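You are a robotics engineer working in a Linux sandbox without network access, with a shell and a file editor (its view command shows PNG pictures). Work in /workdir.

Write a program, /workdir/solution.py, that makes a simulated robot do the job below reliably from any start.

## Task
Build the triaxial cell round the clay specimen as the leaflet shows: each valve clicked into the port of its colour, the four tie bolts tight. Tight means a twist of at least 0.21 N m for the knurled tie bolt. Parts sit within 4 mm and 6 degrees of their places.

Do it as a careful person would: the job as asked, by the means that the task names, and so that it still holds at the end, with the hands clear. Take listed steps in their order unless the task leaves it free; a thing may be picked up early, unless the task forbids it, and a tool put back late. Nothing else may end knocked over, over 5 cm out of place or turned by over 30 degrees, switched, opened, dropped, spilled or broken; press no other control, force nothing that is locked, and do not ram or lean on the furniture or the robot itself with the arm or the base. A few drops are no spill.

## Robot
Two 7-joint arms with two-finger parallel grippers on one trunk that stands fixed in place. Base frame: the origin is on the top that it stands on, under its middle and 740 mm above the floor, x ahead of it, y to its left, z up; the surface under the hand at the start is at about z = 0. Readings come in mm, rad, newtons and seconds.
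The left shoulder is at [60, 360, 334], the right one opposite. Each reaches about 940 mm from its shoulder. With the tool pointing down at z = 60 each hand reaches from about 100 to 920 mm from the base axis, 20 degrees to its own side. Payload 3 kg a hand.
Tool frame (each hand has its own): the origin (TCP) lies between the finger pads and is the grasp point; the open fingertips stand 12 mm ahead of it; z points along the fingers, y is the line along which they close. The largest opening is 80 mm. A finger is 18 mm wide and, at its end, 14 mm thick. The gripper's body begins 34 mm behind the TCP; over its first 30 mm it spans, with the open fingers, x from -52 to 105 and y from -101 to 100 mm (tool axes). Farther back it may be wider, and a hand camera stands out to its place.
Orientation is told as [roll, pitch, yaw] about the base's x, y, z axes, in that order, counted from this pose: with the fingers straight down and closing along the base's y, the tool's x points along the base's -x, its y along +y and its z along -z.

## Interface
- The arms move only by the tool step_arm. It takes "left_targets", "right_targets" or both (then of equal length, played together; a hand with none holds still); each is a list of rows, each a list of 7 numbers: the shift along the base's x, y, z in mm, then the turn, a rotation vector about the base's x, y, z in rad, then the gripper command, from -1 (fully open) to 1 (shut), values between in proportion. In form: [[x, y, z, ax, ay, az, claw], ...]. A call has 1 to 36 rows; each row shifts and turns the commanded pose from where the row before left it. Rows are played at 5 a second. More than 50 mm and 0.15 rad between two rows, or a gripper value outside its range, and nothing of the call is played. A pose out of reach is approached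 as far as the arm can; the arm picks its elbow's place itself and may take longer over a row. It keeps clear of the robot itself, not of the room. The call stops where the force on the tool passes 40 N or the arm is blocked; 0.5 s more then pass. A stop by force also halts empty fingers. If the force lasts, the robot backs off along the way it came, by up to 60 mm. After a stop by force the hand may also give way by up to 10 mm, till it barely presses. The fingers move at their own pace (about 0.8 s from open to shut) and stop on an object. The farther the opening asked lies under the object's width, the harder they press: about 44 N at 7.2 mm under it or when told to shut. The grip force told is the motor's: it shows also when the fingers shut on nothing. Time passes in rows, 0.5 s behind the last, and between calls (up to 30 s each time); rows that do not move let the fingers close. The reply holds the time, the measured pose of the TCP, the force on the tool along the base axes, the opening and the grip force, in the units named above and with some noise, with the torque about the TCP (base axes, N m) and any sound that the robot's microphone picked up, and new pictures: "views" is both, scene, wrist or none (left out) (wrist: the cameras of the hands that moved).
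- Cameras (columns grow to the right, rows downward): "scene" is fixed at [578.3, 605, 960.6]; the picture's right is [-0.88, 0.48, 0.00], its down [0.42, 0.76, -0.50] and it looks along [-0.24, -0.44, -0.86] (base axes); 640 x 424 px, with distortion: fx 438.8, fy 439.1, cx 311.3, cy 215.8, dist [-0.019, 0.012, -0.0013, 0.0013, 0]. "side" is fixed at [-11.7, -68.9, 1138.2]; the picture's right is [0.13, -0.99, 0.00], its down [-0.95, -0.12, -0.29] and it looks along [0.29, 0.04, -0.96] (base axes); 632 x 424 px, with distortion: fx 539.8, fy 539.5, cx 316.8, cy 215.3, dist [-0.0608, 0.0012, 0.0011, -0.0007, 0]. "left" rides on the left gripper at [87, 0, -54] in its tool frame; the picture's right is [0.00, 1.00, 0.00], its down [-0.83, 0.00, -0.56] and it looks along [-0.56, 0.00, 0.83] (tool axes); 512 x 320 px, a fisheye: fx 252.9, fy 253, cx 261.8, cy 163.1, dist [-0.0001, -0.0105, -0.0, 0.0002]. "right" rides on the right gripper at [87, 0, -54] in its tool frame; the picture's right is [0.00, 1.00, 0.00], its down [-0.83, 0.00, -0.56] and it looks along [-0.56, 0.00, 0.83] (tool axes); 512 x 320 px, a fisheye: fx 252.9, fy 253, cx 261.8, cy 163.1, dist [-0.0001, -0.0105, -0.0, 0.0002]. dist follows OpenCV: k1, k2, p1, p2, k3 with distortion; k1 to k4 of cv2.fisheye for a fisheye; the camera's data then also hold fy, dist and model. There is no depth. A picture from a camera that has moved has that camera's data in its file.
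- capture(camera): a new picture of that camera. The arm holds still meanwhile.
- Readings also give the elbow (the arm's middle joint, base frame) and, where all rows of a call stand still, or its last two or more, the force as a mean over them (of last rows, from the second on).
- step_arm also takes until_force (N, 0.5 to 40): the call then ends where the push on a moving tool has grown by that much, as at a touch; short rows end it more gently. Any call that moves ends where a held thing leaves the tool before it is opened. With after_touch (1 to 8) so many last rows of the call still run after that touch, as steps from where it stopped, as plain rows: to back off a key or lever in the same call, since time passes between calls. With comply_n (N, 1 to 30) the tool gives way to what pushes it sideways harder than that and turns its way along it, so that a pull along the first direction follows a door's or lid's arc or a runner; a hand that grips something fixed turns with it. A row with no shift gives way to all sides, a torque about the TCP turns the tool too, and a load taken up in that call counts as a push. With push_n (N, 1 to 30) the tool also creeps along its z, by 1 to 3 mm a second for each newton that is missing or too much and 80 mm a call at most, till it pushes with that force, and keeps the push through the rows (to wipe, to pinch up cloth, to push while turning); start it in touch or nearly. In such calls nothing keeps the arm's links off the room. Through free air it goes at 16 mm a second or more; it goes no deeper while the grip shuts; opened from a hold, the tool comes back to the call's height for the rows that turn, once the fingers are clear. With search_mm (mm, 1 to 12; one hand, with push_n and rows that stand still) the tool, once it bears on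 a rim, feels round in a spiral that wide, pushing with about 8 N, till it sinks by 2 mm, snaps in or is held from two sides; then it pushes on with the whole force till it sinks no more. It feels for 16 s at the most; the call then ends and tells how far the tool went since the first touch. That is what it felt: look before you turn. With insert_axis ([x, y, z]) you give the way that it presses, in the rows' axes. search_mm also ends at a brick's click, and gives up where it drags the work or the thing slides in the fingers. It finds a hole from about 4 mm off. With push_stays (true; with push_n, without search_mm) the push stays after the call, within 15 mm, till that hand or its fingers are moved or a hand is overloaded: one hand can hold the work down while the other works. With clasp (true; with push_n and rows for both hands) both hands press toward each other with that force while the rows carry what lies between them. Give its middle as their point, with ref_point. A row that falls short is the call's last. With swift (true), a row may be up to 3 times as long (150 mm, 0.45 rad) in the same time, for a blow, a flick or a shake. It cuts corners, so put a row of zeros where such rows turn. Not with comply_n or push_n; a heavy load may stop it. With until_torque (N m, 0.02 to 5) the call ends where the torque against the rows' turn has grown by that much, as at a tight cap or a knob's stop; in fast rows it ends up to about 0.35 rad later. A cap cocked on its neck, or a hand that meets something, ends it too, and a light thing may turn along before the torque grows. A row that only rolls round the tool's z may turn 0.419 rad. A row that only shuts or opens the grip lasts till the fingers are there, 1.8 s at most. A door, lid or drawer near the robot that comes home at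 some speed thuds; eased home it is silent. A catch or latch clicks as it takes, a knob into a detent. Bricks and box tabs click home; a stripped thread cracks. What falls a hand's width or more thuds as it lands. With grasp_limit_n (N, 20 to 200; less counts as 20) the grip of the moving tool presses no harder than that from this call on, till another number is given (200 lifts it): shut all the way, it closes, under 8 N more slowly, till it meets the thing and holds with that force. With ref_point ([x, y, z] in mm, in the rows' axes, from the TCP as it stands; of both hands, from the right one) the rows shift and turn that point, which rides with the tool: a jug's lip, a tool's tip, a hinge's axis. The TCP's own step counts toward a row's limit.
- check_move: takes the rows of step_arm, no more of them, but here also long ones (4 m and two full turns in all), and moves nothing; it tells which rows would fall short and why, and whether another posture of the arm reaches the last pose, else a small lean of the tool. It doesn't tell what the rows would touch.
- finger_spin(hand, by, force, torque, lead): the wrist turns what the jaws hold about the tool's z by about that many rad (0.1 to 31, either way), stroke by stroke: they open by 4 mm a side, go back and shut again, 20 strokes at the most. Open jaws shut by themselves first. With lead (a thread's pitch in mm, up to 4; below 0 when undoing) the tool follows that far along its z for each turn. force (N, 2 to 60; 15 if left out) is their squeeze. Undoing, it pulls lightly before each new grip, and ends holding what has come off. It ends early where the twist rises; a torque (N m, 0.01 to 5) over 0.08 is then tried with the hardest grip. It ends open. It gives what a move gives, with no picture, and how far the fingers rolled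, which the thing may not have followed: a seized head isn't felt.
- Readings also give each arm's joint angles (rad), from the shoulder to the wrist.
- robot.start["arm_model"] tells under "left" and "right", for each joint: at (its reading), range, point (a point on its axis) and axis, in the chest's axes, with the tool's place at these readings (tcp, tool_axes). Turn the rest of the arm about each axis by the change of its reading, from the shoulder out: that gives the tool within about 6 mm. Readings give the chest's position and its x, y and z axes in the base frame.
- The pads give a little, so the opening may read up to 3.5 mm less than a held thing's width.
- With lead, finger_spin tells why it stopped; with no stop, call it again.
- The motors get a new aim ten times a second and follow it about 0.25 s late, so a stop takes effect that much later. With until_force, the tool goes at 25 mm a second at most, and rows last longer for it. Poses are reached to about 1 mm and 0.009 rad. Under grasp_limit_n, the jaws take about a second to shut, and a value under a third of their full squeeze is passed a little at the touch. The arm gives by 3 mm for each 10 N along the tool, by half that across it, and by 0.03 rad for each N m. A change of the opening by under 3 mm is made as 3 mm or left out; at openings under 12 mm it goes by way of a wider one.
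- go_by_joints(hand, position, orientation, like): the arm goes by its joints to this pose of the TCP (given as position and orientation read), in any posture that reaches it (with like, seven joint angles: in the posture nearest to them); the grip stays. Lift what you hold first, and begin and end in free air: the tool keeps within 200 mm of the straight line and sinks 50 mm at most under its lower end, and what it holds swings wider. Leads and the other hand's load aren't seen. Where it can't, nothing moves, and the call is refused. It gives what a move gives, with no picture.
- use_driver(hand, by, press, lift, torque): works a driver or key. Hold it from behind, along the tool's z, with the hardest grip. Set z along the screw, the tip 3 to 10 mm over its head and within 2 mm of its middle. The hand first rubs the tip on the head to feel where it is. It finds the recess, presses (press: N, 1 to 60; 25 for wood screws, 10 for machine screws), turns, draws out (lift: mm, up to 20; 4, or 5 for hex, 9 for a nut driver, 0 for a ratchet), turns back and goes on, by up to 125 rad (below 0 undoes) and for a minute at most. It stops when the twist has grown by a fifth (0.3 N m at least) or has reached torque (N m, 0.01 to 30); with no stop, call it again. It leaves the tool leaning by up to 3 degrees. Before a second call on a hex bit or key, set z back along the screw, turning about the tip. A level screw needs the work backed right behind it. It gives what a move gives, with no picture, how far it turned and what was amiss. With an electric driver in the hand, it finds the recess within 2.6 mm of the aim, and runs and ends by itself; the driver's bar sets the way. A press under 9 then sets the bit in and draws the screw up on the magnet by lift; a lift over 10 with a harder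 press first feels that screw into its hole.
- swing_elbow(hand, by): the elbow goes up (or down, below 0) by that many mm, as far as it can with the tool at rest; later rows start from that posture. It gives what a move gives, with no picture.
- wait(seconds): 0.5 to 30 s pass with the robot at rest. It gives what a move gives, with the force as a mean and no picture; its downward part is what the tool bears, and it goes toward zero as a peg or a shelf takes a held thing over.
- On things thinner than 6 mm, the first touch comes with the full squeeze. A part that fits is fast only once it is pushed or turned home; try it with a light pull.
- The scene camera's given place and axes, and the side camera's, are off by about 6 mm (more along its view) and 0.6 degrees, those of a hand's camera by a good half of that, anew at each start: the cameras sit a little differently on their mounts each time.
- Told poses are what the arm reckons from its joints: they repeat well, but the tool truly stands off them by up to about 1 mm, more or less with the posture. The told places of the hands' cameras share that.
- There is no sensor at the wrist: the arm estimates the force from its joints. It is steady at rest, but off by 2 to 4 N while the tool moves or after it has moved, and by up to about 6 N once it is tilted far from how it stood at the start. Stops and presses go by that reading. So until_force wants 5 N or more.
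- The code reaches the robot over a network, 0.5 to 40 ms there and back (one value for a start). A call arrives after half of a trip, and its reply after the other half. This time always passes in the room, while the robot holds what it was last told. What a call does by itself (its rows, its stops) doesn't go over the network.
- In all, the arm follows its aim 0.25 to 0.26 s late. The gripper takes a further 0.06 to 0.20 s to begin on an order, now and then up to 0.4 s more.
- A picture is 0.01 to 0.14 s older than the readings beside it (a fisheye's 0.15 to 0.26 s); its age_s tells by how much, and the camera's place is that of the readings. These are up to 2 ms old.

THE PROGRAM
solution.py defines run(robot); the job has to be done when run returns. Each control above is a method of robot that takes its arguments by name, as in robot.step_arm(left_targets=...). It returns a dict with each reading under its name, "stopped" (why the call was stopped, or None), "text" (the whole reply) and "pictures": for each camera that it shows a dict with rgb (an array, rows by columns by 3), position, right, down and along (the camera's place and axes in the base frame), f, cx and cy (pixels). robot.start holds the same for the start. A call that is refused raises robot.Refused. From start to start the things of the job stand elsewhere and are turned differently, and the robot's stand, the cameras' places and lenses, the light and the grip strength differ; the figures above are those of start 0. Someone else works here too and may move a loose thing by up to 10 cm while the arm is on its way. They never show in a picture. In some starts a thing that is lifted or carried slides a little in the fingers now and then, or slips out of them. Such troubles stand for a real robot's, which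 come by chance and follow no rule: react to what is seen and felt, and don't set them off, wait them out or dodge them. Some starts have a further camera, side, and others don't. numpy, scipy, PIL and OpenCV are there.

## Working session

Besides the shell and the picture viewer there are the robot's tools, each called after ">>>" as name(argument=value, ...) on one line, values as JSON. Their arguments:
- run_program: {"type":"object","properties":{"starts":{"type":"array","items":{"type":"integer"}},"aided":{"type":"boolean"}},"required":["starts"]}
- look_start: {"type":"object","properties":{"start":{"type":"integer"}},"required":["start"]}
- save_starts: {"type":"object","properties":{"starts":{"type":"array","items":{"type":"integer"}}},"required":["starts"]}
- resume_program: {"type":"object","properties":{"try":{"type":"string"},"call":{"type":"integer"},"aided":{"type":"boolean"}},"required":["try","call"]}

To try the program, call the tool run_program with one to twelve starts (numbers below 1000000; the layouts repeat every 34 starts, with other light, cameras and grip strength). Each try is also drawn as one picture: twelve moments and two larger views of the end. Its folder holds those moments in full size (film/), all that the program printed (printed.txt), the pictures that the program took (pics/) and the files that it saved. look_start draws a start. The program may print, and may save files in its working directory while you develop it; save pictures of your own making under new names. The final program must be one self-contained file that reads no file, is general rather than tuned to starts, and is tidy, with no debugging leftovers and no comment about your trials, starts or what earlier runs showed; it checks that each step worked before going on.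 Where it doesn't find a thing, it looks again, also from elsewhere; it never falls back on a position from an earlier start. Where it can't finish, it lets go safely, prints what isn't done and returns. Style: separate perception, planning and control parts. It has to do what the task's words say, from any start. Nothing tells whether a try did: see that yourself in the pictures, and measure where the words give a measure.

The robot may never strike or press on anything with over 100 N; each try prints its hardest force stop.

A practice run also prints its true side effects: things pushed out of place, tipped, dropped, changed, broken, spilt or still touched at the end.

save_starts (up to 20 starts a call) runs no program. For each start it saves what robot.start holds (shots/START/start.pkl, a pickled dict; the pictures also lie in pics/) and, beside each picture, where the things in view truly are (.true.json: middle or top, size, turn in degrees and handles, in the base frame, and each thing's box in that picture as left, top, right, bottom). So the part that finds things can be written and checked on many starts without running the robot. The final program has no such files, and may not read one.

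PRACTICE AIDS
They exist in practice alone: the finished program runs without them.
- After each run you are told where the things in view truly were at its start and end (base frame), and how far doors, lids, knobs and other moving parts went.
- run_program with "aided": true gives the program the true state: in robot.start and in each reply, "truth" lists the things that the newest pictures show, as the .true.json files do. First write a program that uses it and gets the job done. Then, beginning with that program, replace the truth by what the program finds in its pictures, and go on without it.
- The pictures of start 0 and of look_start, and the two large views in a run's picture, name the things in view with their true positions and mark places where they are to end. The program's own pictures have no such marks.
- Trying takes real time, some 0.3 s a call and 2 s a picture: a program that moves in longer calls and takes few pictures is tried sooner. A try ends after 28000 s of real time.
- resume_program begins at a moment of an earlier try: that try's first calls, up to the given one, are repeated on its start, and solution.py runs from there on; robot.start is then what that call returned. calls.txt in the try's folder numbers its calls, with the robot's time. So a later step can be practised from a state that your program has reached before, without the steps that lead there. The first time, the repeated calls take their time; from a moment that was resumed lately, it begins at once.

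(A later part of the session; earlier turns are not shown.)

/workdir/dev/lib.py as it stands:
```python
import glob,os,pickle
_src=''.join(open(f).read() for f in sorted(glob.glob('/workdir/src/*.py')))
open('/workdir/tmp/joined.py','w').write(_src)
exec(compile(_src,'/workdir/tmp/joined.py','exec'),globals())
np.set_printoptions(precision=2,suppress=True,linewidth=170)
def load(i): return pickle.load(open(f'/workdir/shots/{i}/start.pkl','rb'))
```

```bash
cd /workdir; wc runs/023_start28/log.txt; sed -n 1,150p runs/023_start28/log.txt | grep -v "step_arm {'until" | cut -c1-170
```

```text
  593  9475 56151 runs/023_start28/log.txt
[ 739.8] == insert_bolt bolt 1
[ 739.8]    best_for_either right cost 0.6 own 0.0
[ 739.8]    best_for_either right cost 0.6 own 0.0
[ 744.4]    around bolt 1 #0 q0.85 n99 moved [ 0.4 -0.8  0. ] err [ 1.5 -0.6 -0.5] tilt 0.0/0
[ 745.8]       glide approach [  0.2  -0.6 -48.8   0.7   2.7   1.8] -> [ 0.9 -0.  -0.5  0.   0.  -5.2] end [ 0.9 -0.  -0.5]
[ 746.5]       glide settle [ 0.9 -0.  -0.5  0.   0.  -5.2] -> [-0.4 -0.2  0.3  0.   0.   3.8] end [-0.4 -0.2  0.3]
[ 748.3]       glide approach [ -0.4  -0.2 -25.7   0.    0.    3.8] -> [-0.1 -0.3 -0.2  0.   0.   3.8] end [-0.1 -0.3 -0.2]
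[ 749.2]     step_arm {'grasp_limit_n': 200} R p=[412.6, -338.3, 190.2] F=[0.1, -0.3, -0.1] Tz=0.04 w=27.0 g=37.9 
[ 750.7]       glide leave [ 0.   0.  74.6  0.   0.   0. ] -> [0.  0.2 0.1 0.  0.  0. ] end [0.  0.2 0.1]
[ 755.5]    held bolt 1 #1 q0.86 n118 moved [-0.7  -0.08 -0.    0.05 -0.   -0.  ] err [ 1.9 -0.1 -0.5] tilt 0.3/0 before err [ 1.2  0.  -0.5] tilt 0.3/0
[ 755.5]    around base #1 q0.84 n126 moved [-0.1 -0.1  0. ] err [ 0.5  0.7 -0. ] tilt 0.0/0 yaw 0.7
[ 755.5]    measure refit plate #1 q0.84 n213 moved [-0.4 -0.1 -0. ] err [ 0.8  0.1 -0.1] tilt 0.0/0 yaw 0.7
[ 757.1]       glide approach [ 7.4 -5.9 -0.3 21.  25.5  3.1] -> [ 1.1  0.5 -0.9 -9.8 -0.4 -6.4] end [ 1.2 -1.3 -0.9]
[ 758.0]       glide approach [  0.4   0.9 -27.5  -9.8  -0.4  -6.4] -> [-0.1 -0.5  0.1  0.9  0.9  3.3] end [-0.2 -0.4  0.1]
[ 759.0]    held bolt 1 #2 q0.89 n118 moved [-0.15 -0.1   0.01  0.07  0.   -0.  ] err [ 2.3 -0.5  0.1] tilt 1.5/1 before err [ 2.1 -0.5  0.1] tilt 1.5/1
[ 759.0]    around base #2 q0.87 n130 moved [0.1 0.  0. ] err [ 0.5  0.7 -0. ] tilt 0.0/0 yaw 0.7
[ 759.0]    measure refit plate #2 q0.84 n225 moved [0.1 0.  0. ] err [ 1.   0.2 -0.1] tilt 0.0/0 yaw 0.7
[ 759.9]       glide settle [-0.1 -0.6 -3.6  4.   0.9  3.2] -> [-0.3  0.5 -0.   4.   0.9  3.2] end [-0.5  1.3  0. ]
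[ 760.7]       glide settle [-0.3  0.5 -0.   4.   0.9  3.2] -> [ 0.3 -0.3  0.4 -5.7 -0.6 -4.5] end [ 0.4 -1.3  0.4]
[ 761.5]       glide settle [ 0.3 -0.3  0.4 -5.7 -0.6 -4.5] -> [-0.1  0.5 -0.4  4.   0.9  3.2] end [-0.3  1.3 -0.4]
[ 763.8]    lower short 0.2 end off [0.  0.  0.2] end [215.1  43.9 170.1]
[ 763.8]    dab in at [-0.01  0.02  0.  ]
[ 766.3]    lower short -1.0 end off [ 0.1 -0.5 -1. ] end [213.9  44.  120.6]
[ 768.8]    lower short 0.5 end off [-1.1  0.1  0.5] end [211.6  45.4  74.9]
[ 771.3]    lower short -0.1 end off [-0.5 -1.5 -0.1] end [211.   44.5  26.9]
[ 772.0]       glide settle [-0.4  1.1 -0.8  2.4 -4.8  3.2] -> [ 0.3 -0.4  0.1  2.8  4.4 -4.7] end [-0.5  0.1  0.1]
[ 772.8]       glide settle [ 0.3 -0.4  0.1  2.8  4.4 -4.7] -> [-0.  -0.3  0.1  3.  -2.9  3.2] end [0.5 0.2 0.1]
[ 773.5]       glide settle [-0.  -0.3  0.1  3.  -2.9  3.2] -> [ 0.2 -0.1 -0.4 -5.1  5.5  3.5] end [-0.8 -1.1 -0.4]
[ 775.5]    lower short 0.6 end off [0.8 1.  0.7] end [212.1  47.2  19. ]
[ 775.5]    dab in at [ 0.8   1.03 -0.  ]
[ 779.5]       glide leave [  4.7  -3.  194.7   0.    0.    0. ] -> [-0.5 -0.3 -0.3  1.2  0.7 -0. ] end [-0.5 -0.3 -0.3]
[ 780.5] == insert_bolt bolt 2
[ 780.5]    best_for_either right cost 0.3 own 0.0
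[ 780.5]    best_for_either right cost 0.3 own 0.0
[ 784.8]    around bolt 2 #4 q0.81 n77 moved [ 1.2 -2.   0. ] err [ 49.9 -13.6  -0.5] tilt 0.0/0
[ 785.5]       glide approach [ 1.  -1.9  0.   0.   0.  -1.6] -> [-0.2  0.1  0.1 -1.7  1.  -1.6] end [-0.2  0.1  0.1]
[ 786.9]       glide approach [ -0.2   0.1 -49.   -1.7   1.   -1.6] -> [ 1.1  0.1 -0.2 -1.7  1.  -1.6] end [ 1.1  0.1 -0.2]
[ 787.6]       glide settle [ 1.1  0.1 -0.2 -1.7  1.  -1.6] -> [-0.4  0.3 -0.5 -1.7  1.   6.4] end [-0.4  0.3 -0.5]
[ 788.3]       glide settle [-0.4  0.3 -0.5 -1.7  1.   6.4] -> [-0.  -0.9  0.7  8.6  0.8 -1.6] end [-0.  -0.9  0.7]
[ 789.0]       glide settle [-0.  -0.9  0.7  8.6  0.8 -1.6] -> [-0.2  0.3 -0.2 -1.7  1.  -1.6] end [-0.2  0.3 -0.2]
[ 790.7]       glide approach [ -0.2   0.3 -26.2  -1.7   1.   -1.6] -> [ 0.2  0.3 -0.  -1.7  1.  -1.6] end [ 0.2  0.3 -0. ]
[ 792.3]     step_arm {'grasp_limit_n': 200} R p=[510.0, -364.9, 190.0] F=[-0.3, -0.2, 0.6] Tz=0.07 w=27.2 g=37.7 
[ 793.9]       glide leave [ 0.   0.  75.1  0.   0.   0. ] -> [ 0.  -0.2  0.2  0.   0.   0. ] end [ 0.  -0.2  0.2]
[ 798.6]    held bolt 2 #5 q0.92 n119 moved [-0.35  0.96  0.03 -0.22 -0.   -0.  ] err [ 79.9  96.5 194.3] tilt 0.4/2 before err [ 79.4  96.  194.3] tilt 0.2/2
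[ 798.6]    around base #5 q0.98 n52 moved [ 0.3 -0.1  0. ] err [ 0.9  0.5 -0. ] tilt 0.0/0 yaw 0.8
[ 798.6]    measure refit plate #5 q0.94 n205 moved [-0.6 -0.2 -0.1] err [ 0.7 -0.2 -0.1] tilt 0.0/0 yaw 0.0
[ 800.2]       glide approach [ -3.4   3.1  -0.  -12.   -9.    0.2] -> [ 0.5 -1.6  0.4  0.6  3.2  1.2] end [-0.1 -1.5  0.4]
[ 801.1]       glide approach [  0.6  -1.8 -26.6   0.6   3.2   1.2] -> [ 0.3  0.7 -0.1  0.6  3.2  1.2] end [-0.3  0.9 -0.1]
[ 801.8]       glide settle [ 0.3  0.7 -0.1  0.6  3.2  1.2] -> [ 0.2 -0.1  0.3  0.6  3.2  1.2] end [-0.4  0.1  0.3]
[ 802.8]    held bolt 2 #6 q0.86 n119 moved [-0.1   0.14  0.04 -0.06 -0.    0.  ] err [ 77.1  98.6 167.5] tilt 0.6/2 before err [ 77.   98.6 167.5] tilt 0.6/2
[ 802.8]    around base #6 q0.98 n55 moved [-0.   0.2  0. ] err [ 0.9  0.7 -0. ] tilt 0.0/0 yaw 0.8
[ 802.8]    measure refit plate #6 q0.91 n209 moved [-0.1 -0.1  0. ] err [ 0.6 -0.2 -0.1] tilt 0.0/0 yaw 0.1
[ 803.6]       glide settle [-0.3 -0.  -3.7  0.   2.5  1.2] -> [-0.2 -0.2 -0.   0.6 -7.  -6.8] end [ 1.1 -0.1 -0. ]
[ 804.4]       glide settle [-0.2 -0.2 -0.   0.6 -7.  -6.8] -> [ 0.  -0.3 -0.9 -0.3  1.5  2.2] end [-0.2 -0.3 -0.9]
[ 805.1]       glide settle [ 0.  -0.3 -0.9 -0.3  1.5  2.2] -> [ 0.3 -0.   0.6 -0.3  1.5  2.2] end [ 0.1 -0.   0.6]
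[ 807.2]    lower short -1.0 end off [ 0.7 -0.3 -1. ] end [291.6 141.6 169. ]
[ 807.2]    dab in at [ 0.75 -0.24  0.01]
[ 809.7]    lower short 0.2 end off [-0.3 -0.3  0.2] end [290.9 141.3 121.8]
[ 812.2]    lower short 0.3 end off [-0.1  0.8  0.3] end [291.5 142.2  74.6]
[ 814.7]    lower short -0.5 end off [-0.9 -0.6 -0.5] end [291.  140.6  26.5]
[ 815.5]       glide settle [ 0.2  0.9 -0.5 -1.7 -3.7  2.2] -> [ 0.3 -0.1 -0.1 -1.7 -3.7  2.2] end [ 1.  -0.4 -0.1]
[ 816.2]       glide settle [ 0.3 -0.1 -0.1 -1.7 -3.7  2.2] -> [ 0.2  0.  -0.1 -1.7 -3.7  2.2] end [ 0.9 -0.3 -0.1]
[ 816.9]       glide settle [ 0.2  0.  -0.1 -1.7 -3.7  2.2] -> [-0.5 -0.5 -0.2  8.4  7.1 -8.7] end [-1.8  1.  -0.3]
[ 818.4]    lower short 0.7 end off [ 0.8 -0.4  0.8] end [292.8 140.7  19.1]
[ 818.4]    dab in at [ 0.82 -0.4   0.01]
[ 822.9]       glide leave [ -1.3   1.  194.9   0.    0.    0. ] -> [-0.8  0.5  0.9  0.  -0.   2. ] end [-0.8  0.5  0.9]
[ 823.9] == insert_bolt bolt 3
[ 823.9]    best_for_either right cost 0.3 own 0.0
[ 823.9]    best_for_either right cost 0.3 own 0.0
[ 829.8]    around bolt 3 #8 q0.87 n98 moved [0.2 0.7 0. ] err [ 0.2  0.4 -0.5] tilt 0.0/0
[ 831.2]       glide approach [  0.1  -0.  -49.3   1.   -1.7  -2.2] -> [ 0.6  0.1 -0.3  1.  -1.7 -2.2] end [ 0.6  0.1 -0.3]
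[ 832.9]       glide approach [  0.6   0.1 -26.3   1.   -1.7  -2.2] -> [-0.5 -0.   0.5  0.9  0.5  8.8] end [-0.5 -0.   0.5]
[ 834.4]       glide settle [-0.5 -0.   0.5  0.9  0.5  8.8] -> [ 0.4  1.1  0.5  0.   0.  -2.2] end [0.4 1.1 0.5]
[ 835.1]       glide settle [ 0.4  1.1  0.5  0.   0.  -2.2] -> [ 0.2 -0.6  0.3  0.   0.  -2.2] end [ 0.2 -0.6  0.3]
[ 835.8]       glide settle [ 0.2 -0.6  0.3  0.   0.  -2.2] -> [-0.5  0.2 -0.5  0.   0.  -2.2] end [-0.5  0.2 -0.5]
[ 836.9]     step_arm {'grasp_limit_n': 200} R p=[460.7, -350.7, 190.4] F=[0.2, 0.2, -0.6] Tz=-0.09 w=26.8 g=38.1 
[ 838.4]       glide leave [ 0.   0.  74.9  0.   0.   0. ] -> [ 0.2 -0.1 -0.2  0.5 -0.9  0. ] end [ 0.4 -0.  -0.2]
[ 842.9]    held bolt 3 #9 q0.72 n119 moved [-3.45 -0.46  0.41  0.16 -0.    0.  ] err [ 2.9 -0.6 -0.5] tilt 0.4/0 before err [-0.4  0.5 -0.1] tilt 0.2/0
[ 842.9]    around base #9 q0.93 n28 moved [ 0.1 -0.4  0. ] err [ 0.8  0.3 -0. ] tilt 0.0/0 yaw 0.5
[ 842.9]    measure refit plate #9 q0.89 n148 moved [-1.3 -0.3 -0. ] err [ 0.3  0.2 -0.2] tilt 0.0/0 yaw -0.0
[ 844.7]       glide approach [ 0.2  5.3 -0.1 -4.6 11.1  2.2] -> [-0.1 -1.  -0.1 -4.   1.6  2.2] end [-0.4 -1.8 -0.1]
[ 845.6]       glide approach [ -0.4  -1.3 -25.8  -4.    1.6   2.2] -> [ 0.6  0.4 -0.  -2.6 -0.9 -6.8] end [ 0.8 -0.1 -0. ]
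[ 846.3]       glide settle [ 0.6  0.4 -0.  -2.6 -0.9 -6.8] -> [ 0.1  0.3 -0.3 -2.6 -0.9  3.2] end [ 0.3 -0.2 -0.3]
[ 847.3]    held bolt 3 #10 q0.78 n118 moved [ 0.21 -0.21  0.01  0.11 -0.   -0.  ] err [ 2.6 -0.9 -1. ] tilt 0.9/1 before err [ 2.8 -0.9 -1. ] tilt 0.8/1
[ 847.3]    around base #10 q1.00 n19 moved [0.5 0.3 0. ] err [ 1.2  0.6 -0. ] tilt 0.0/0 yaw 0.4
[ 847.3]    measure refit plate #10 q0.90 n150 moved [-0.3  0.1 -0.1] err [ 0.5  0.6 -0.2] tilt 0.0/0 yaw -0.1
[ 848.2]       glide settle [ 0.   0.4 -4.4 -0.9 -3.2  2.2] -> [ 0.  -0.6 -0.6  7.9 -1.4  3.1] end [ 0.3  0.8 -0.6]
[ 848.9]       glide settle [ 0.  -0.6 -0.6  7.9 -1.4  3.1] -> [-0.1  0.5  0.2 -0.9 -3.2  1.2] end [0.5 0.3 0.2]
[ 849.6]       glide settle [-0.1  0.5  0.2 -0.9 -3.2  1.2] -> [-0.3 -0.   0.1 -2.4  6.5 -6.8] end [-1.5 -0.5  0.1]
[ 851.9]    lower short 0.4 end off [ 1.6 -0.   0.4] end [302.6  54.8 170.4]
[ 851.9]    dab in at [ 1.63 -0.09 -0.01]
[ 854.6]    lower short -0.3 end off [ 0.4  0.1 -0.3] end [301.1  54.6 121.4]
[ 857.1]    lower short 0.3 end off [-0.5 -0.4  0.3] end [299.7  53.6  74.6]
[ 859.6]    lower short -0.5 end off [-1.  -0.5 -0.5] end [298.8  52.9  26.5]
[ 860.4]       glide settle [ 0.3  0.7 -0.5 -1.1 -4.1 -6.7] -> [ 0.1  0.3  0.5  1.3 -2.7  3.3] end [0.6 0.6 0.5]
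[ 861.1]       glide settle [ 0.1  0.3  0.5  1.3 -2.7  3.3] -> [ 0.2 -0.2  0.3  1.3 -2.7  1.3] end [0.7 0.1 0.3]
[ 861.8]       glide settle [ 0.2 -0.2  0.3  1.3 -2.7  1.3] -> [ 0.1 -0.6 -0.3 -7.7  6.   1.2] end [-1.  -2.  -0.3]
[ 863.7]    lower short 3.0 end off [1.2 1.9 3. ] end [300.9  55.2  21.3]
[ 864.4]       glide dab [0.  0.  3.2 0.  0.  0. ] -> [ 0.1  0.1 -0.2 -1.   0.3 -0. ] end [ 0.1 -0.  -0.2]
[ 865.1]       glide settle [-0.3 -0.2 -0.2 -9.2  4.3  1.2] -> [ 0.1  0.1 -0.4 -0.5  6.1  3.3] end [-1.   0.  -0.4]
[ 865.8]       glide settle [ 0.1  0.1 -0.4 -0.5  6.1  3.3] -> [ 0.   0.1  0.  -0.3 -1.2 -6.7] end [0.2 0.  0. ]
[ 867.1]    lower short 0.3 end off [-0.3 -0.3  0.3] end [299.4  53.   18.6]
[ 867.1]    dab in at [-0.35 -0.35  0.01]
[ 871.2]       glide leave [  2.1   2.3 195.3   0.    0.    0. ] -> [ 0.2 -0.9 -0.8  0.   0.   0. ] end [ 0.2 -0.9 -0.8]
[ 872.2] == insert_bolt bolt 4
[ 872.2]    best_for_either right cost 0.2 own 0.0
[ 872.2]    best_for_either right cost 0.2 own 0.0
[ 877.0]    around bolt 4 #12 q0.89 n97 moved [-0.6 -1.   0. ] err [ 258.  -431.7  -13.5] tilt 0.0/1
[ 879.1]       glide approach [ -0.6  -1.9 -49.3   1.7   1.5  -2. ] -> [ 0.1  0.8  0.2  1.7  1.5 -2. ] end [0.1 0.8 0.2]
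[ 879.9]       glide settle [ 0.1  0.8  0.2  1.7  1.5 -2. ] -> [ 0.1  0.8  0.2  1.7  1.5 -2. ] end [0.1 0.8 0.2]
[ 880.6]       glide settle [ 0.1  0.8  0.2  1.7  1.5 -2. ] -> [ 0.1 -0.1  0.2 -7.4 -7.1  7. ] end [ 0.1 -0.1  0.2]
[ 881.3]       glide settle [ 0.1 -0.1  0.2 -7.4 -7.1  7. ] -> [-1.1 -0.4 -0.4  1.4  2.5 -2. ] end [-1.1 -0.4 -0.4]
[ 883.0]       glide approach [ -1.1  -0.4 -26.4   1.4   2.5  -2. ] -> [ 0.4  0.  -0.3  1.4  2.5 -2. ] end [ 0.4  0.  -0.3]
[ 883.9]     step_arm {'grasp_limit_n': 200} R p=[556.6, -376.7, 190.3] F=[0.3, 0.7, 1.1] Tz=-0.06 w=28.0 g=37.4 
[ 885.4]       glide leave [ 0.  0. 75.  0.  0.  0.] -> [0.7 0.1 0.5 0.  0.  0. ] end [0.7 0.1 0.5]
[ 892.9]    held bolt 4 #13 q0.81 n119 moved [-0.39  0.25 -0.02 -0.04  0.   -0.  ] err [ -6.   89.4 194.9] tilt 0.2/2 before err [ -6.4  89.4 194.8] tilt 0.1/2
[ 892.9]    around base #13 q0.89 n144 moved [-0.7  0.3  0. ] err [ 0.7  0.9 -0. ] tilt 0.0/0 yaw 0.8
[ 892.9]    measure refit plate #13 q0.82 n144 moved [0.7 0.6 0. ] err [ 0.5  0.4 -0.2] tilt 0.0/0 yaw -0.1
[ 893.7]       glide approach [-5.3 -5.4 -0.1 13.5 -6.6 -2.8] -> [ 0.7  0.3  0.2 -3.9 -1.9  3.1] end [ 1.  -0.4  0.2]
[ 894.6]       glide approach [  0.9   0.7 -26.7  -3.9  -1.9   3.1] -> [-0.8 -0.3 -0.2 -3.9 -1.9  3.1] end [-0.4 -1.  -0.2]
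[ 895.4]       glide settle [-0.8 -0.3 -0.2 -3.9 -1.9  3.1] -> [ 0.8 -0.1 -0.2  5.8 -0.4 -4.8] end [ 0.9  1.  -0.2]
[ 896.1]       glide settle [ 0.8 -0.1 -0.2  5.8 -0.4 -4.8] -> [-0.9 -0.2  0.1 -3.9 -1.9  3.1] end [-0.5 -0.9  0.1]
[ 896.8]       glide settle [-0.9 -0.2  0.1 -3.9 -1.9  3.1] -> [ 0.2  0.2 -0.2  5.8 -0.4 -4.8] end [ 0.3  1.3 -0.2]
[ 897.8]    held bolt 4 #14 q0.77 n119 moved [ 0.26 -0.04 -0.01  0.01  0.   -0.  ] err [-11.1  84.9 167.9] tilt 0.6/2 before err [-10.9  84.8 167.9] tilt 0.6/2
[ 897.8]    around base #14 q0.92 n152 moved [ 0.1 -0.1  0. ] err [ 0.8  0.8 -0. ] tilt 0.0/0 yaw 0.7
[ 897.8]    measure refit plate #14 q0.91 n135 moved [-0.3  0.1  0. ] err [ 0.4  0.4 -0.2] tilt 0.0/0 yaw 0.0
[ 898.6]       glide settle [-0.4 -0.3 -4.3  7.1 -3.4 -4.8] -> [ 0.7  0.5  0.4 -2.3  4.3  3. ] end [-0.1  0.1  0.4]
[ 900.7]    lower short 0.1 end off [ 0.5 -0.2  0.1] end [203.  131.6 170.1]
[ 900.7]    dab in at [ 0.55 -0.17  0.  ]
```

```bash
cd /workdir && sed -n '151,$p' runs/023_start28/log.txt | grep -v "glide\|around\|grasp_limit\|until_force': 9\|best_for" | cut -c1-170 | sed 's/step_arm //; s/ g=.*twist/ twist/' | head -190
```

```text
[ 903.3]     {'until_force': 10} R p=[200.1, 129.9, 306.5] F=[0.3, -0.4, -1.5] Tz=0.01 w=28.0 g=37.6 
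[ 903.3]    lower short 0.6 end off [-0.   0.5  0.6] end [203.  133.  122.3]
[ 905.8]     {'until_force': 10} R p=[200.8, 131.0, 258.6] F=[0.1, 1.2, -1.3] Tz=-0.06 w=28.0 g=38.0 
[ 905.8]    lower short 0.0 end off [0.1 0.9 0.1] end [203.7 134.1  74.4]
[ 908.3]     {'until_force': 10} R p=[201.8, 130.9, 211.3] F=[0.4, 0.1, -0.1] Tz=0.02 w=28.0 g=37.9 
[ 908.3]    lower short 0.1 end off [0.1 0.2 0.1] end [204.3 134.1  27.1]
[ 912.0]     {'until_force': 6.0} R p=[201.6, 131.3, 203.0] F=[-1.1, -1.4, 8.0] Tz=0.02 w=28.0 g=37.8 
[ 912.0]    lower short 0.5 end off [-0.1 -0.5  0.5] end [204.2 133.5  18.8]
[ 912.0]    dab in at [-0.1  -0.47 -0.01]
[ 917.4] == wind bolt 1 4.8 20 0.4
[ 930.0]    measure refit bolt 1 #16 q0.54 n96 moved [ 0.1 -1.1  0. ] err [ 0.7  1.4 -0.2] tilt 0.0/1
[ 938.7]     state L p=[209.7, 46.3, 202.1] F=[-9.7, -0.3, -1.4] Tz=-0.02 w=27.6 twist -0.02
[ 947.9]     state L p=[209.6, 46.3, 201.1] F=[-7.3, -2.8, -2.0] Tz=-0.05 w=27.4 twist -0.05
[ 956.9]     state L p=[209.7, 46.4, 200.7] F=[-14.2, -3.7, -2.4] Tz=0.04 w=28.0 twist 0.04
[ 966.4]     state L p=[209.8, 46.3, 199.6] F=[-10.2, -2.8, -1.2] Tz=0.02 w=27.0 twist 0.02
[ 976.8]     state L p=[210.3, 46.3, 199.0] F=[-10.9, -3.3, -1.4] Tz=0.05 w=28.0 twist 0.05
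[ 986.2]     state L p=[210.5, 46.2, 198.1] F=[-4.8, -1.9, -3.0] Tz=0.0 w=27.2 twist 0.00
[ 995.0]     state L p=[210.1, 45.7, 197.6] F=[-8.9, -5.8, -0.9] Tz=0.02 w=28.0 twist 0.02
[ 998.1]    wind angle None total turns 4.80
[ 998.1] == wind bolt 2 4.8 20 0.4
[1016.0]    measure refit bolt 2 #17 q0.55 n105 moved [-2.2  1.2 -0. ] err [-7.  88.1 -0.2] tilt 0.0/0
[1024.7]     state R p=[291.0, 140.7, 203.6] F=[0.2, -0.2, 1.6] Tz=-0.06 w=27.6 twist -0.06
[1033.4]     state R p=[290.8, 141.2, 202.8] F=[-0.2, 0.5, 2.1] Tz=-0.03 w=26.8 twist -0.03
[1043.7]     state R p=[291.6, 140.4, 201.2] F=[0.1, -1.4, 0.5] Tz=0.01 w=27.6 twist 0.01
[1054.3]     state R p=[290.9, 140.8, 200.3] F=[-0.1, 0.5, 0.0] Tz=-0.08 w=27.2 twist -0.08
[1062.7]     state R p=[291.2, 141.6, 199.4] F=[-0.7, 0.6, 0.7] Tz=-0.07 w=27.4 twist -0.07
[1071.2]     state R p=[291.0, 141.0, 198.7] F=[-0.4, 0.2, 1.4] Tz=0.04 w=27.6 twist 0.04
[1078.9]     state R p=[290.6, 140.9, 198.3] F=[-1.2, -0.5, 1.0] Tz=0.01 w=26.8 twist 0.01
[1081.1]    wind angle None total turns 4.80
[1081.1] == wind bolt 3 4.8 20 0.4
[1091.3]    measure refit bolt 3 #18 q0.64 n63 moved [ 0.7  1.2 -0. ] err [ 0.9  1.3 -0.2] tilt 0.0/0
[1099.6]     state L p=[297.6, 53.4, 202.8] F=[-4.0, -4.4, -2.6] Tz=-0.02 w=28.0 twist -0.02
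[1108.3]     state L p=[297.9, 53.4, 202.0] F=[-5.4, -4.7, -3.2] Tz=-0.01 w=27.2 twist -0.01
[1117.3]     state L p=[299.4, 52.0, 200.8] F=[-0.5, -6.1, -1.9] Tz=0.03 w=27.0 twist 0.03
[1126.9]     state L p=[297.6, 53.9, 200.1] F=[-6.3, -5.8, -1.9] Tz=0.0 w=27.8 twist 0.00
[1135.7]     state L p=[298.2, 53.4, 199.7] F=[-0.9, -2.9, -1.2] Tz=-0.11 w=27.6 twist -0.11
[1144.4]     state L p=[298.3, 53.0, 198.3] F=[-3.3, -4.6, 0.2] Tz=0.06 w=27.4 twist 0.06
[1153.0]     state L p=[297.9, 53.1, 197.5] F=[-4.5, -7.1, -1.3] Tz=0.0 w=28.0 twist -0.00
[1155.7]    wind angle None total turns 4.80
[1155.7] == wind bolt 4 4.8 20 0.4
[1169.8]    measure refit bolt 4 #19 q0.78 n109 moved [ 0.5  1.3 -0.1] err [-6.1 88.7  5.7] tilt 0.0/0
[1177.9]     state R p=[204.1, 134.2, 202.6] F=[-1.9, -4.0, 0.9] Tz=-0.08 w=27.0 twist -0.08
[1186.9]     state R p=[203.7, 134.5, 201.0] F=[-2.9, -2.4, 0.5] Tz=-0.08 w=28.0 twist -0.08
[1194.8]     state R p=[203.7, 134.5, 201.7] F=[-3.3, -2.0, 0.2] Tz=0.02 w=27.6 twist 0.02
[1204.1]     state R p=[204.2, 134.3, 200.5] F=[-4.3, -0.3, 0.0] Tz=-0.02 w=27.8 twist -0.02
[1213.3]     state R p=[204.0, 134.5, 199.3] F=[-3.3, -1.8, 0.6] Tz=0.09 w=27.8 twist 0.09
[1222.7]     state R p=[202.9, 134.9, 197.8] F=[-5.8, -2.1, 0.9] Tz=0.07 w=27.2 twist 0.07
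[1231.3]     state R p=[203.1, 133.9, 197.9] F=[-5.8, -5.1, 0.2] Tz=-0.03 w=28.0 twist -0.03
[1233.9]    wind angle None total turns 4.80
[1233.9] == wind bolt 1 8 200 0.12 0.15
[1240.3]    measure refit bolt 1 #20 q0.87 n108 moved [-0.8 -0.7 -0.1] err [ 0.6 -0.  -0.3] tilt 0.0/0
[1247.4]     {'until_torque': 0.15} R p=[211.2, 46.0, 197.5] F=[-1.0, -0.1, 1.4] Tz=-0.05 w=28.0 g=38.4 @ 3 (right hand): the torque grew by the amount asked; th
[1247.4]     state R p=[211.2, 46.0, 197.5] F=[-1.0, -0.1, 1.4] Tz=-0.05 w=28.0 twist -0.05
[1249.7]    wind angle 0.2480000000000011 total turns 4.84
[1249.7] == wind bolt 2 8 200 0.12 0.15
[1263.2]    measure refit bolt 2 #21 q0.75 n107 moved [ 0.6 -0.3  0.1] err [-6.4 88.5 -0.1] tilt 0.0/0
[1276.7]     {'until_torque': 0.15} R p=[292.2, 141.5, 197.9] F=[0.1, 0.1, 0.5] Tz=-0.11 w=26.8 g=38.2 
[1277.5]     {'until_torque': 0.15} R p=[292.1, 141.6, 197.9] F=[-1.2, 1.7, 0.2] Tz=-0.07 w=26.8 g=37.3 
[1277.5]     state R p=[292.1, 141.6, 197.9] F=[-1.2, 1.7, 0.2] Tz=-0.07 w=26.8 twist -0.07
[1290.3]     {'until_torque': 0.15} R p=[292.0, 142.2, 196.6] F=[-0.2, -1.2, -0.4] Tz=0.01 w=28.0 g=38.3 @ 18 (right hand): the torque grew by the amount asked; 
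[1290.3]     state R p=[292.0, 142.2, 196.6] F=[-0.2, -1.2, -0.4] Tz=0.01 w=28.0 twist 0.01
[1292.3]    wind angle 6.419370614359174 total turns 5.82
[1292.3] == wind bolt 3 8 200 0.12 0.15
[1306.0]    measure refit bolt 3 #22 q0.62 n66 moved [ 0.1 -0.  -0.1] err [ 1.5  1.6 -0.3] tilt 0.0/0
[1314.8]     {'until_torque': 0.15} L p=[298.6, 52.4, 197.0] F=[-2.3, -1.8, -1.8] Tz=-0.2 w=27.8 g=37.9 @ 17 (left hand): the torque grew by the amount asked; th
[1314.8]     state L p=[298.6, 52.4, 197.0] F=[-2.3, -1.8, -1.8] Tz=-0.2 w=27.8 twist -0.20
[1316.8]    wind angle 1.9559999999999995 total turns 5.11
[1316.8] == wind bolt 4 8 200 0.12 0.15
[1334.1]    measure refit bolt 4 #23 q0.77 n113 moved [-0.   0.  -0.1] err [-6.1 88.9 -0.3] tilt 0.0/0
[1344.9]     {'until_torque': 0.15} R p=[205.2, 134.3, 197.1] F=[0.0, 0.3, 1.0] Tz=-0.01 w=28.0 g=38.3 @ 11 (right hand): the torque grew by the amount asked; th
[1344.9]     state R p=[205.2, 134.3, 197.1] F=[0.0, 0.3, 1.0] Tz=-0.01 w=28.0 twist -0.01
[1346.9]    wind angle 1.2231853071795875 total turns 5.00
[1346.9] == wind bolt 1 8 200 0.06 0.3
[1354.4]    measure refit bolt 1 #24 q0.54 n65 moved [-0.3  1.1 -0.1] err [ 0.2  1.4 -0.4] tilt 0.0/0
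[1370.0]     {'until_torque': 0.3} R p=[212.2, 46.5, 197.0] F=[7.2, -5.3, 1.9] Tz=-0.06 w=27.0 g=38.1 
[1380.1]     {'until_torque': 0.3} R p=[210.6, 45.6, 196.4] F=[2.0, -6.5, 0.5] Tz=-0.01 w=27.0 g=38.3 
[1381.0]     {'until_torque': 0.3} R p=[210.5, 45.7, 196.4] F=[-0.8, -8.6, 1.2] Tz=-0.1 w=27.0 g=38.1 
[1381.0]     state R p=[210.5, 45.7, 196.4] F=[-0.8, -8.6, 1.2] Tz=-0.1 w=27.0 twist -0.10
[1394.1]     {'until_torque': 0.3} R p=[212.1, 46.7, 196.2] F=[5.3, -1.1, 2.1] Tz=0.03 w=27.8 g=38.0 
[1401.8]     {'until_torque': 0.3} R p=[210.7, 46.1, 195.8] F=[1.7, -7.2, 2.9] Tz=0.32 w=27.8 g=38.3 
[1402.7]     {'until_torque': 0.3} R p=[210.6, 46.2, 195.8] F=[2.9, -0.1, 1.1] Tz=0.24 w=27.8 g=37.6 
[1402.7]     state R p=[210.6, 46.2, 195.8] F=[2.9, -0.1, 1.1] Tz=0.24 w=27.8 twist 0.24
[1409.1]     {'until_torque': 0.3} R p=[211.0, 47.1, 195.5] F=[0.5, -0.3, 2.0] Tz=0.03 w=27.8 g=37.8 @ 3 (right hand): the torque grew by the amount asked; the c
[1409.1]     state R p=[211.0, 47.1, 195.5] F=[0.5, -0.3, 2.0] Tz=0.03 w=27.8 twist 0.03
[1411.1]    wind angle 8.824370614359179 total turns 6.24
[1411.1] == wind bolt 2 8 200 0.06 0.3
[1416.1]    measure refit bolt 2 #25 q0.60 n110 moved [ 0.6  0.7 -0. ] err [-5.8 89.3 -0.5] tilt 0.0/0
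[1432.2]     {'until_torque': 0.3} R p=[293.0, 141.2, 195.5] F=[5.5, -2.6, -0.5] Tz=-0.02 w=27.8 g=37.7 
[1432.2]     state R p=[293.0, 141.2, 195.5] F=[5.5, -2.6, -0.5] Tz=-0.02 w=27.8 twist -0.02
[1445.8]     {'until_torque': 0.3} R p=[292.6, 141.2, 195.5] F=[-1.0, -1.9, 1.1] Tz=0.08 w=27.4 g=38.5 
[1445.8]     state R p=[292.6, 141.2, 195.5] F=[-1.0, -1.9, 1.1] Tz=0.08 w=27.4 twist 0.08
[1458.3]     {'until_torque': 0.3} R p=[292.6, 141.4, 194.9] F=[1.1, -1.4, 1.6] Tz=-0.07 w=27.2 g=38.1 
[1458.3]     state R p=[292.6, 141.4, 194.9] F=[1.1, -1.4, 1.6] Tz=-0.07 w=27.2 twist -0.07
[1471.2]     {'until_torque': 0.3} R p=[292.5, 141.4, 195.0] F=[-0.7, -0.5, 0.5] Tz=-0.02 w=27.6 g=38.2 
[1471.2]     state R p=[292.5, 141.4, 195.0] F=[-0.7, -0.5, 0.5] Tz=-0.02 w=27.6 twist -0.02
[1483.0]     {'until_torque': 0.3} R p=[292.3, 142.3, 195.0] F=[1.6, -0.8, 1.8] Tz=-0.06 w=27.8 g=37.9 @ 17 (right hand): the torque grew by the amount asked; th
[1483.0]     state R p=[292.3, 142.3, 195.0] F=[1.6, -0.8, 1.8] Tz=-0.06 w=27.8 twist -0.06
[1485.0]    wind angle 8.881999999999998 total turns 7.24
[1485.0] == wind bolt 3 8 200 0.06 0.3
[1500.0]    measure refit bolt 3 #26 q0.53 n66 moved [ 0.1 -0.2 -0. ] err [1.7 1.6 0.4] tilt 0.0/0
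[1512.0]     {'until_torque': 0.3} L p=[298.3, 52.2, 196.1] F=[-5.5, -7.4, -0.1] Tz=0.08 w=28.0 g=37.6 
[1518.7]     {'until_torque': 0.3} L p=[297.1, 53.0, 196.1] F=[-2.6, -1.9, -1.1] Tz=0.1 w=28.0 g=38.0 @ 19 (left hand): the torque grew by the amount asked; the 
[1518.7]     state L p=[297.1, 53.0, 196.1] F=[-2.6, -1.9, -1.1] Tz=0.1 w=28.0 twist 0.10
[1520.8]    wind angle 3.2419999999999973 total turns 5.63
[1520.8] == wind bolt 4 8 200 0.06 0.3
[1535.5]    measure refit bolt 4 #27 q0.73 n112 moved [-0.1 -0.1 -0.1] err [-6.3 88.   1.4] tilt 0.0/0
[1549.5]     {'until_torque': 0.3} R p=[204.3, 134.6, 197.0] F=[-4.5, -10.1, 6.5] Tz=0.02 w=27.6 g=37.7 
[1560.1]     {'until_torque': 0.3} R p=[204.1, 134.8, 196.7] F=[-0.6, 1.8, 1.1] Tz=0.07 w=27.6 g=38.0 @ 33 (right hand): the torque grew by the amount asked; the
[1560.1]     state R p=[204.1, 134.8, 196.7] F=[-0.6, 1.8, 1.1] Tz=0.07 w=27.6 twist 0.07
[1562.1]    wind angle 4.070185307179589 total turns 5.64
[1562.1] == wind bolt 1 8 200 0.06 0.3
[1569.0]    measure refit bolt 1 #28 q0.72 n108 moved [ 0.2 -0.9 -0. ] err [ 0.3 -0.5 -0. ] tilt 0.0/0
[1576.9]     {'until_torque': 0.3} R p=[211.0, 46.7, 195.3] F=[1.0, 3.4, 1.1] Tz=-0.18 w=27.8 g=38.1 @ 2 (right hand): the torque grew by the amount asked; the c
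[1576.9]     state R p=[211.0, 46.7, 195.3] F=[1.0, 3.4, 1.1] Tz=-0.18 w=27.8 twist -0.18
[1579.8]    wind angle 0.011000000000002785 total turns 6.25
[1579.8] == wind bolt 2 8 200 0.06 0.3
[1584.9]    measure refit bolt 2 #29 q0.68 n69 moved [-1.5  1.8  0.1] err [-7.4 90.3 -0.9] tilt 0.0/0
[1597.8]     {'until_torque': 0.3} R p=[294.9, 141.9, 195.6] F=[9.1, -8.0, 1.3] Tz=-0.01 w=27.8 g=38.2 
[1597.8]     state R p=[294.9, 141.9, 195.6] F=[9.1, -8.0, 1.3] Tz=-0.01 w=27.8 twist -0.01
[1610.0]     {'until_torque': 0.3} R p=[294.4, 141.8, 195.4] F=[9.5, -6.0, 0.1] Tz=-0.1 w=27.4 g=37.5 
[1610.0]     state R p=[294.4, 141.8, 195.4] F=[9.5, -6.0, 0.1] Tz=-0.1 w=27.4 twist -0.10
[1618.0]     {'until_torque': 0.3} R p=[292.7, 144.9, 195.4] F=[5.8, -0.7, 0.8] Tz=0.0 w=27.2 g=37.8 
[1618.0]     state R p=[292.7, 144.9, 195.4] F=[5.8, -0.7, 0.8] Tz=0.0 w=27.2 twist 0.00
[1620.5]    wind angle None total turns 8.00
[1620.5] == wind bolt 3 8 200 0.06 0.3
[1632.0]    measure refit bolt 3 #30 q0.72 n69 moved [-0.1  0.2 -0. ] err [ 1.3  1.1 -0.3] tilt 0.0/0
[1643.2]     {'until_torque': 0.3} L p=[299.1, 52.9, 195.9] F=[-1.3, -0.5, -2.2] Tz=0.15 w=28.0 g=38.5 @ 27 (left hand): the torque grew by the amount asked; the
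[1643.2]     state L p=[299.1, 52.9, 195.9] F=[-1.3, -0.5, -2.2] Tz=0.15 w=28.0 twist 0.15
[1645.3]    wind angle 1.4849999999999994 total turns 5.86
[1645.3] == wind bolt 4 8 200 0.06 0.3
[1661.3]    find base None None
[1661.3] >> Trouble: the base is not where it was.
[1661.3] == recover
[1663.4] == seek base
[1687.7]    find base None None
[1729.8] == wind bolt 4 8 200 0.06 0.3
[1739.4]    find base None None
[1739.4] >> Trouble: the base is not where it was.
[1739.4] == recover
[1741.6] == seek base
[1765.1]    find base None None
[1807.4]    find base None None
[1854.8] == wind bolt 4 8 200 0.06 0.3
[1865.6]    find base None None
[1865.6] >> Trouble: the base is not where it was.
[1865.6] == recover
[1867.7] == seek base
[1891.2]    find base None None
[1930.8] == wind bolt 4 8 200 0.06 0.3
[1939.9]    find base None None
[1939.9] >> Trouble: the base is not where it was.
[1939.9] == recover
[1942.1] == seek base
[1967.1]    find base None None
[2007.4] == wind bolt 4 8 200 0.06 0.3
[2016.5]    find base None None
[2016.5] >> Trouble: the base is not where it was.
[2016.5] == recover
[2018.6] == seek base
[2042.1]    find base None None
[2084.0] == wind bolt 4 8 200 0.06 0.3
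[2092.7]    find base None None
[2092.7] >> Trouble: the base is not where it was.
[2092.7] Traceback (most recent call last):
  File "solution.py", line 2307, in run
    try: _run(robot)
         ~~~~^^^^^^^
  File "solution.py", line 2399, in go
    for t,s in steps: s()
                      ~^^
  File "solution.py", line 2204, in tighten
    self.persist(self.wind, name, 8, 200, 0.06, 0.3)
    ~~~~~~~~~~~~^^^^^^^^^^^^^^^^^^^^^^^^^^^^^^^^^^^^
  File "solution.py", line 2383, in _persist2
    snapshot(j,' '.join([getattr(step,'title',step.__name__),*map(str,a)])); return _persist(j,step,*a,**k)
                                                                                    ~~~~~~~~^^^^^^^^^^^^^^^
  File "solution.py", line 2233, in persist
    return step(*arguments)
  File "solution.py", line 2337, in g
    r=f(s,*a,**k)
  File "solution.py", line 2337, in g
    r=f(s,*a,**k)
  File "solution.py", line 2173, in wind
    tool = plan.option.way[-2].shifted(self.refit(self.rig.look(arm), name)(grip.height * EZ) - head)
                                       ~~~~~~~~~~^^^^^^^^^^^^^^^^^^^^^^^^^^
  File "solution.py", line 1984, in refit
    self.locate(view, "base")
    ~~~~~~~~~~~^^^^^^^^^^^^^^
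  File "solution.py", line 1796, in locate
    raise Trouble(f"the {name} is not where it was")
```

```bash
cd /workdir && cat dev/off.py | head -60; cat dev/sheet.py; ls runs/023_start28 runs/023_start28/film
```

```text
from lib import *
import glob
from sheet import sheet
def arm_spheres(chains,state,own):
    out=[]
    for h,c in chains.items():
        q=np.array(state[h+'_joint angles']); car=c.hand if h!=own else np.zeros((0,4))
        s=np.c_[c.spheres(q,car),vec(c.links[:,3],car[:,3])]
        if h==own: s=s[c.link_of<4]
        out.append(s);
    return np.vstack(out)
def views_of(d,start=None,sel=None):
    S=pickle.load(open(d+'/shots.pkl','rb')); st=pickle.load(open(d+'/start.pkl','rb')) if start is None else load(start)
    chains={h:Chain(st,h) for h in('left','right')}; eyes={h:Eye() for h in chains}; V=[]; T={}
    S=[s for s in S if s['cam'] in chains]
    for s in S:
        h=s['cam']; z=s['state']; eyes[h].note(Pose(z[h+'_position'],Rotation.from_euler('xyz',z[h+'_orientation']).as_matrix()@TOOL_DOWN),s['pic'])
    for s in S:
        h=s['cam']; z=s['state']; v=View(s['pic'],eyes[h],z[h+'_width'],arm_spheres(chains,z,h)).behind(MAST+robot_solids(chains['left'])+robot_solids(chains['right'])); v.tag=s['tag']; v.truth=s.get('truth'); v.hand=h; V.append(v)
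        for t in s.get('truth') or []: T[(t['name'],tuple(t['centre']))]=t
    for h,e in eyes.items():
        c=[v.table_colour() for v in V if v.hand==h]
        if c: e.white=np.median(c,0)
    return V,list(T.values())
SURV=sorted(glob.glob('/workdir/runs/016*'))
def ortho(V,z,step=2,f=lambda v:v.rgb.astype(np.float32)):
    X,Y=np.meshgrid(np.arange(760,-80,-step),np.arange(740,-740,-step),indexing='ij'); P=np.stack([X,Y,np.full(X.shape,z)],-1).astype(float)
    acc=0;W=0
    for v in V:
        px=v.pixels(P); d=P-v.camera.p; w=v.sees(P,px)*(-d[...,2]/norm(d))**8
        acc=acc+v.sample(f(v),px)*w[...,None]; W=W+w
    return acc/(W[...,None]+1e-9)

def draw(v,name,pose,others=(),sc=3,half=70,m=None):
    m=match_edges(v.behind(others),name,pose,1.5); px=v.pixels(pose(m.points)); off=misfit(m,pose)
    if not len(px): return np.zeros((420,420,3),np.uint8)
    u0=(px.min(0)+px.max(0))/2; half=max(np.ptp(px,axis=0).max()/2+8,20); sc=210/half
    M=np.array([[sc,0,sc*(half-u0[0])],[0,sc,sc*(half-u0[1])]])
    im=cv2.warpAffine(np.ascontiguousarray(v.rgb[:,:,::-1]),M,(420,420),flags=cv2.INTER_CUBIC)
    for u,s,o in zip(px,m.strength,off):
        q=M@[*u,1]; cv2.circle(im,(int(q[0]*16),int(q[1]*16)),18,(0,255,0) if s>0.5 and abs(o)<1 else (255,0,255),-1,cv2.LINE_AA,4)
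    return im
NAMES={'cell base':'base','porous stone':'stone','clay specimen':'specimen','specimen top cap':'cap','seal ring':'ring','clear chamber':'chamber','top plate':'plate','loading piston':'piston','piston anvil':'anvil','knurled tie bolt':'bolt','valve stand':'valve stand',**{f'{c} valve':f'valve {c}' for c in COLOURS}}
def centre_of(n,pose): return pose([0,-24,0]) if n=='base' else pose([0,0,23.5]) if n.startswith('valve') and n!='valve stand' else pose.p
def err(n,pose,T):
    c=[centre_of(n,pose)[:2]-t['centre'][:2] for t in T if NAMES.get(t['name'])==(n if n in NAMES.values() else kind_of(n))]
    return min(c,key=norm) if c else vec(np.nan,np.nan)
import sys,pickle,numpy as np,cv2,glob
def lastrun(pat='*'): return sorted(glob.glob('/workdir/runs/'+pat))[-1]
def sheet(ims,cols=3,path='/workdir/tmp/sheet.jpg',sc=1.0,tags=None):
    out=[]
    H=max(i.shape[0] for i in ims); W=max(i.shape[1] for i in ims)
    for k,im in enumerate(ims):
        b=np.zeros((H,W,3),np.uint8); b[:im.shape[0],:im.shape[1]]=im if im.ndim==3 else im[...,None]
        b=cv2.resize(b,None,fx=sc,fy=sc,interpolation=cv2.INTER_CUBIC if sc>1 else cv2.INTER_AREA)
        if tags: cv2.putText(b,str(tags[k]),(4,16),0,0.55,(0,255,255),1,cv2.LINE_AA)
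        out.append(b)
    while len(out)%cols: out.append(np.zeros_like(out[0]))
    cv2.imwrite(path,np.vstack([np.hstack(out[i:i+cols]) for i in range(0,len(out),cols)]),[1,92])
if __name__=='__main__':
    S=pickle.load(open(lastrun(sys.argv[1]+'*')+'/shots.pkl','rb'))
    idx=eval(sys.argv[2]) if len(sys.argv)>2 else range(len(S))
    sheet([S[i]['pic']['rgb'][:,:,::-1] for i in idx],int(sys.argv[3]) if len(sys.argv)>3 else 3,sc=float(sys.argv[4]) if len(sys.argv)>4 else 1,tags=[f"{i} {S[i]['tag']}" for i in idx])
def planeview(p,c,ex,ey,half,sc=5,grid=10):
    from geo import project
    g=np.arange(-half,half,1/sc); U,V=np.meshgrid(g,-g)
    P=np.asarray(c,float)+U[...,None]*np.asarray(ex,float)+V[...,None]*np.asarray(ey,float); uv=project(p,P).astype(np.float32)
    im=cv2.remap(np.ascontiguousarray(p['rgb'][:,:,::-1]),uv[...,0],uv[...,1],cv2.INTER_CUBIC)
    if grid:
        for a in np.arange(-(half//grid)*grid,half,grid):
            for b in np.arange(-(half//grid)*grid,half,grid):
                cv2.circle(im,(int(round((a+half)*sc)),int(round((half-b)*sc))),2 if (a==0 or b==0) else 1,(255,0,255),-1)
    return im
def circles(p,c,spec,sc=4,half=70,axis=(0,0,1)):
    from geo import project
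    axis=np.array(axis,float); e1=np.cross(axis,[0.3,0.2,0.1] if abs(axis[2])>.9 else [0,0,1]); e1/=np.linalg.norm(e1); e2=np.cross(axis,e1)
    u0=project(p,np.array(c,float)+axis*np.mean([z for r,z in spec]))
    M=np.array([[sc,0,sc*(half-u0[0])],[0,sc,sc*(half-u0[1])]])
    im=cv2.warpAffine(np.ascontiguousarray(p['rgb'][:,:,::-1]),M,(2*half*sc,2*half*sc),flags=cv2.INTER_CUBIC)
    t=np.linspace(0,2*np.pi,48,endpoint=False)
    for r,z in spec:
        for u in project(p,np.array(c,float)+axis*z+r*(np.cos(t)[:,None]*e1+np.sin(t)[:,None]*e2)):
            q=M@[*u,1]; cv2.circle(im,(int(q[0]*16),int(q[1]*16)),14,(255,0,255),-1,cv2.LINE_AA,4)
    return im
runs/023_start28:
calls.txt
end.pkl
film
film.png
log.txt
pics
printed.txt
shots.pkl
snaps.pkl
solution.py
start.pkl

runs/023_start28/film:
00_0s.png
01_85s.png
02_126s.png
03_236s.png
04_333s.png
05_513s.png
06_704s.png
07_1018s.png
08_1191s.png
09_1471s.png
10_1718s.png
11_2093s.png
```

```bash
cd /workdir/dev && python3 sheet.py 023 "[17,21,25,29,27,31,32,33,34]" 3 0.85
```

```text
(no output)
```

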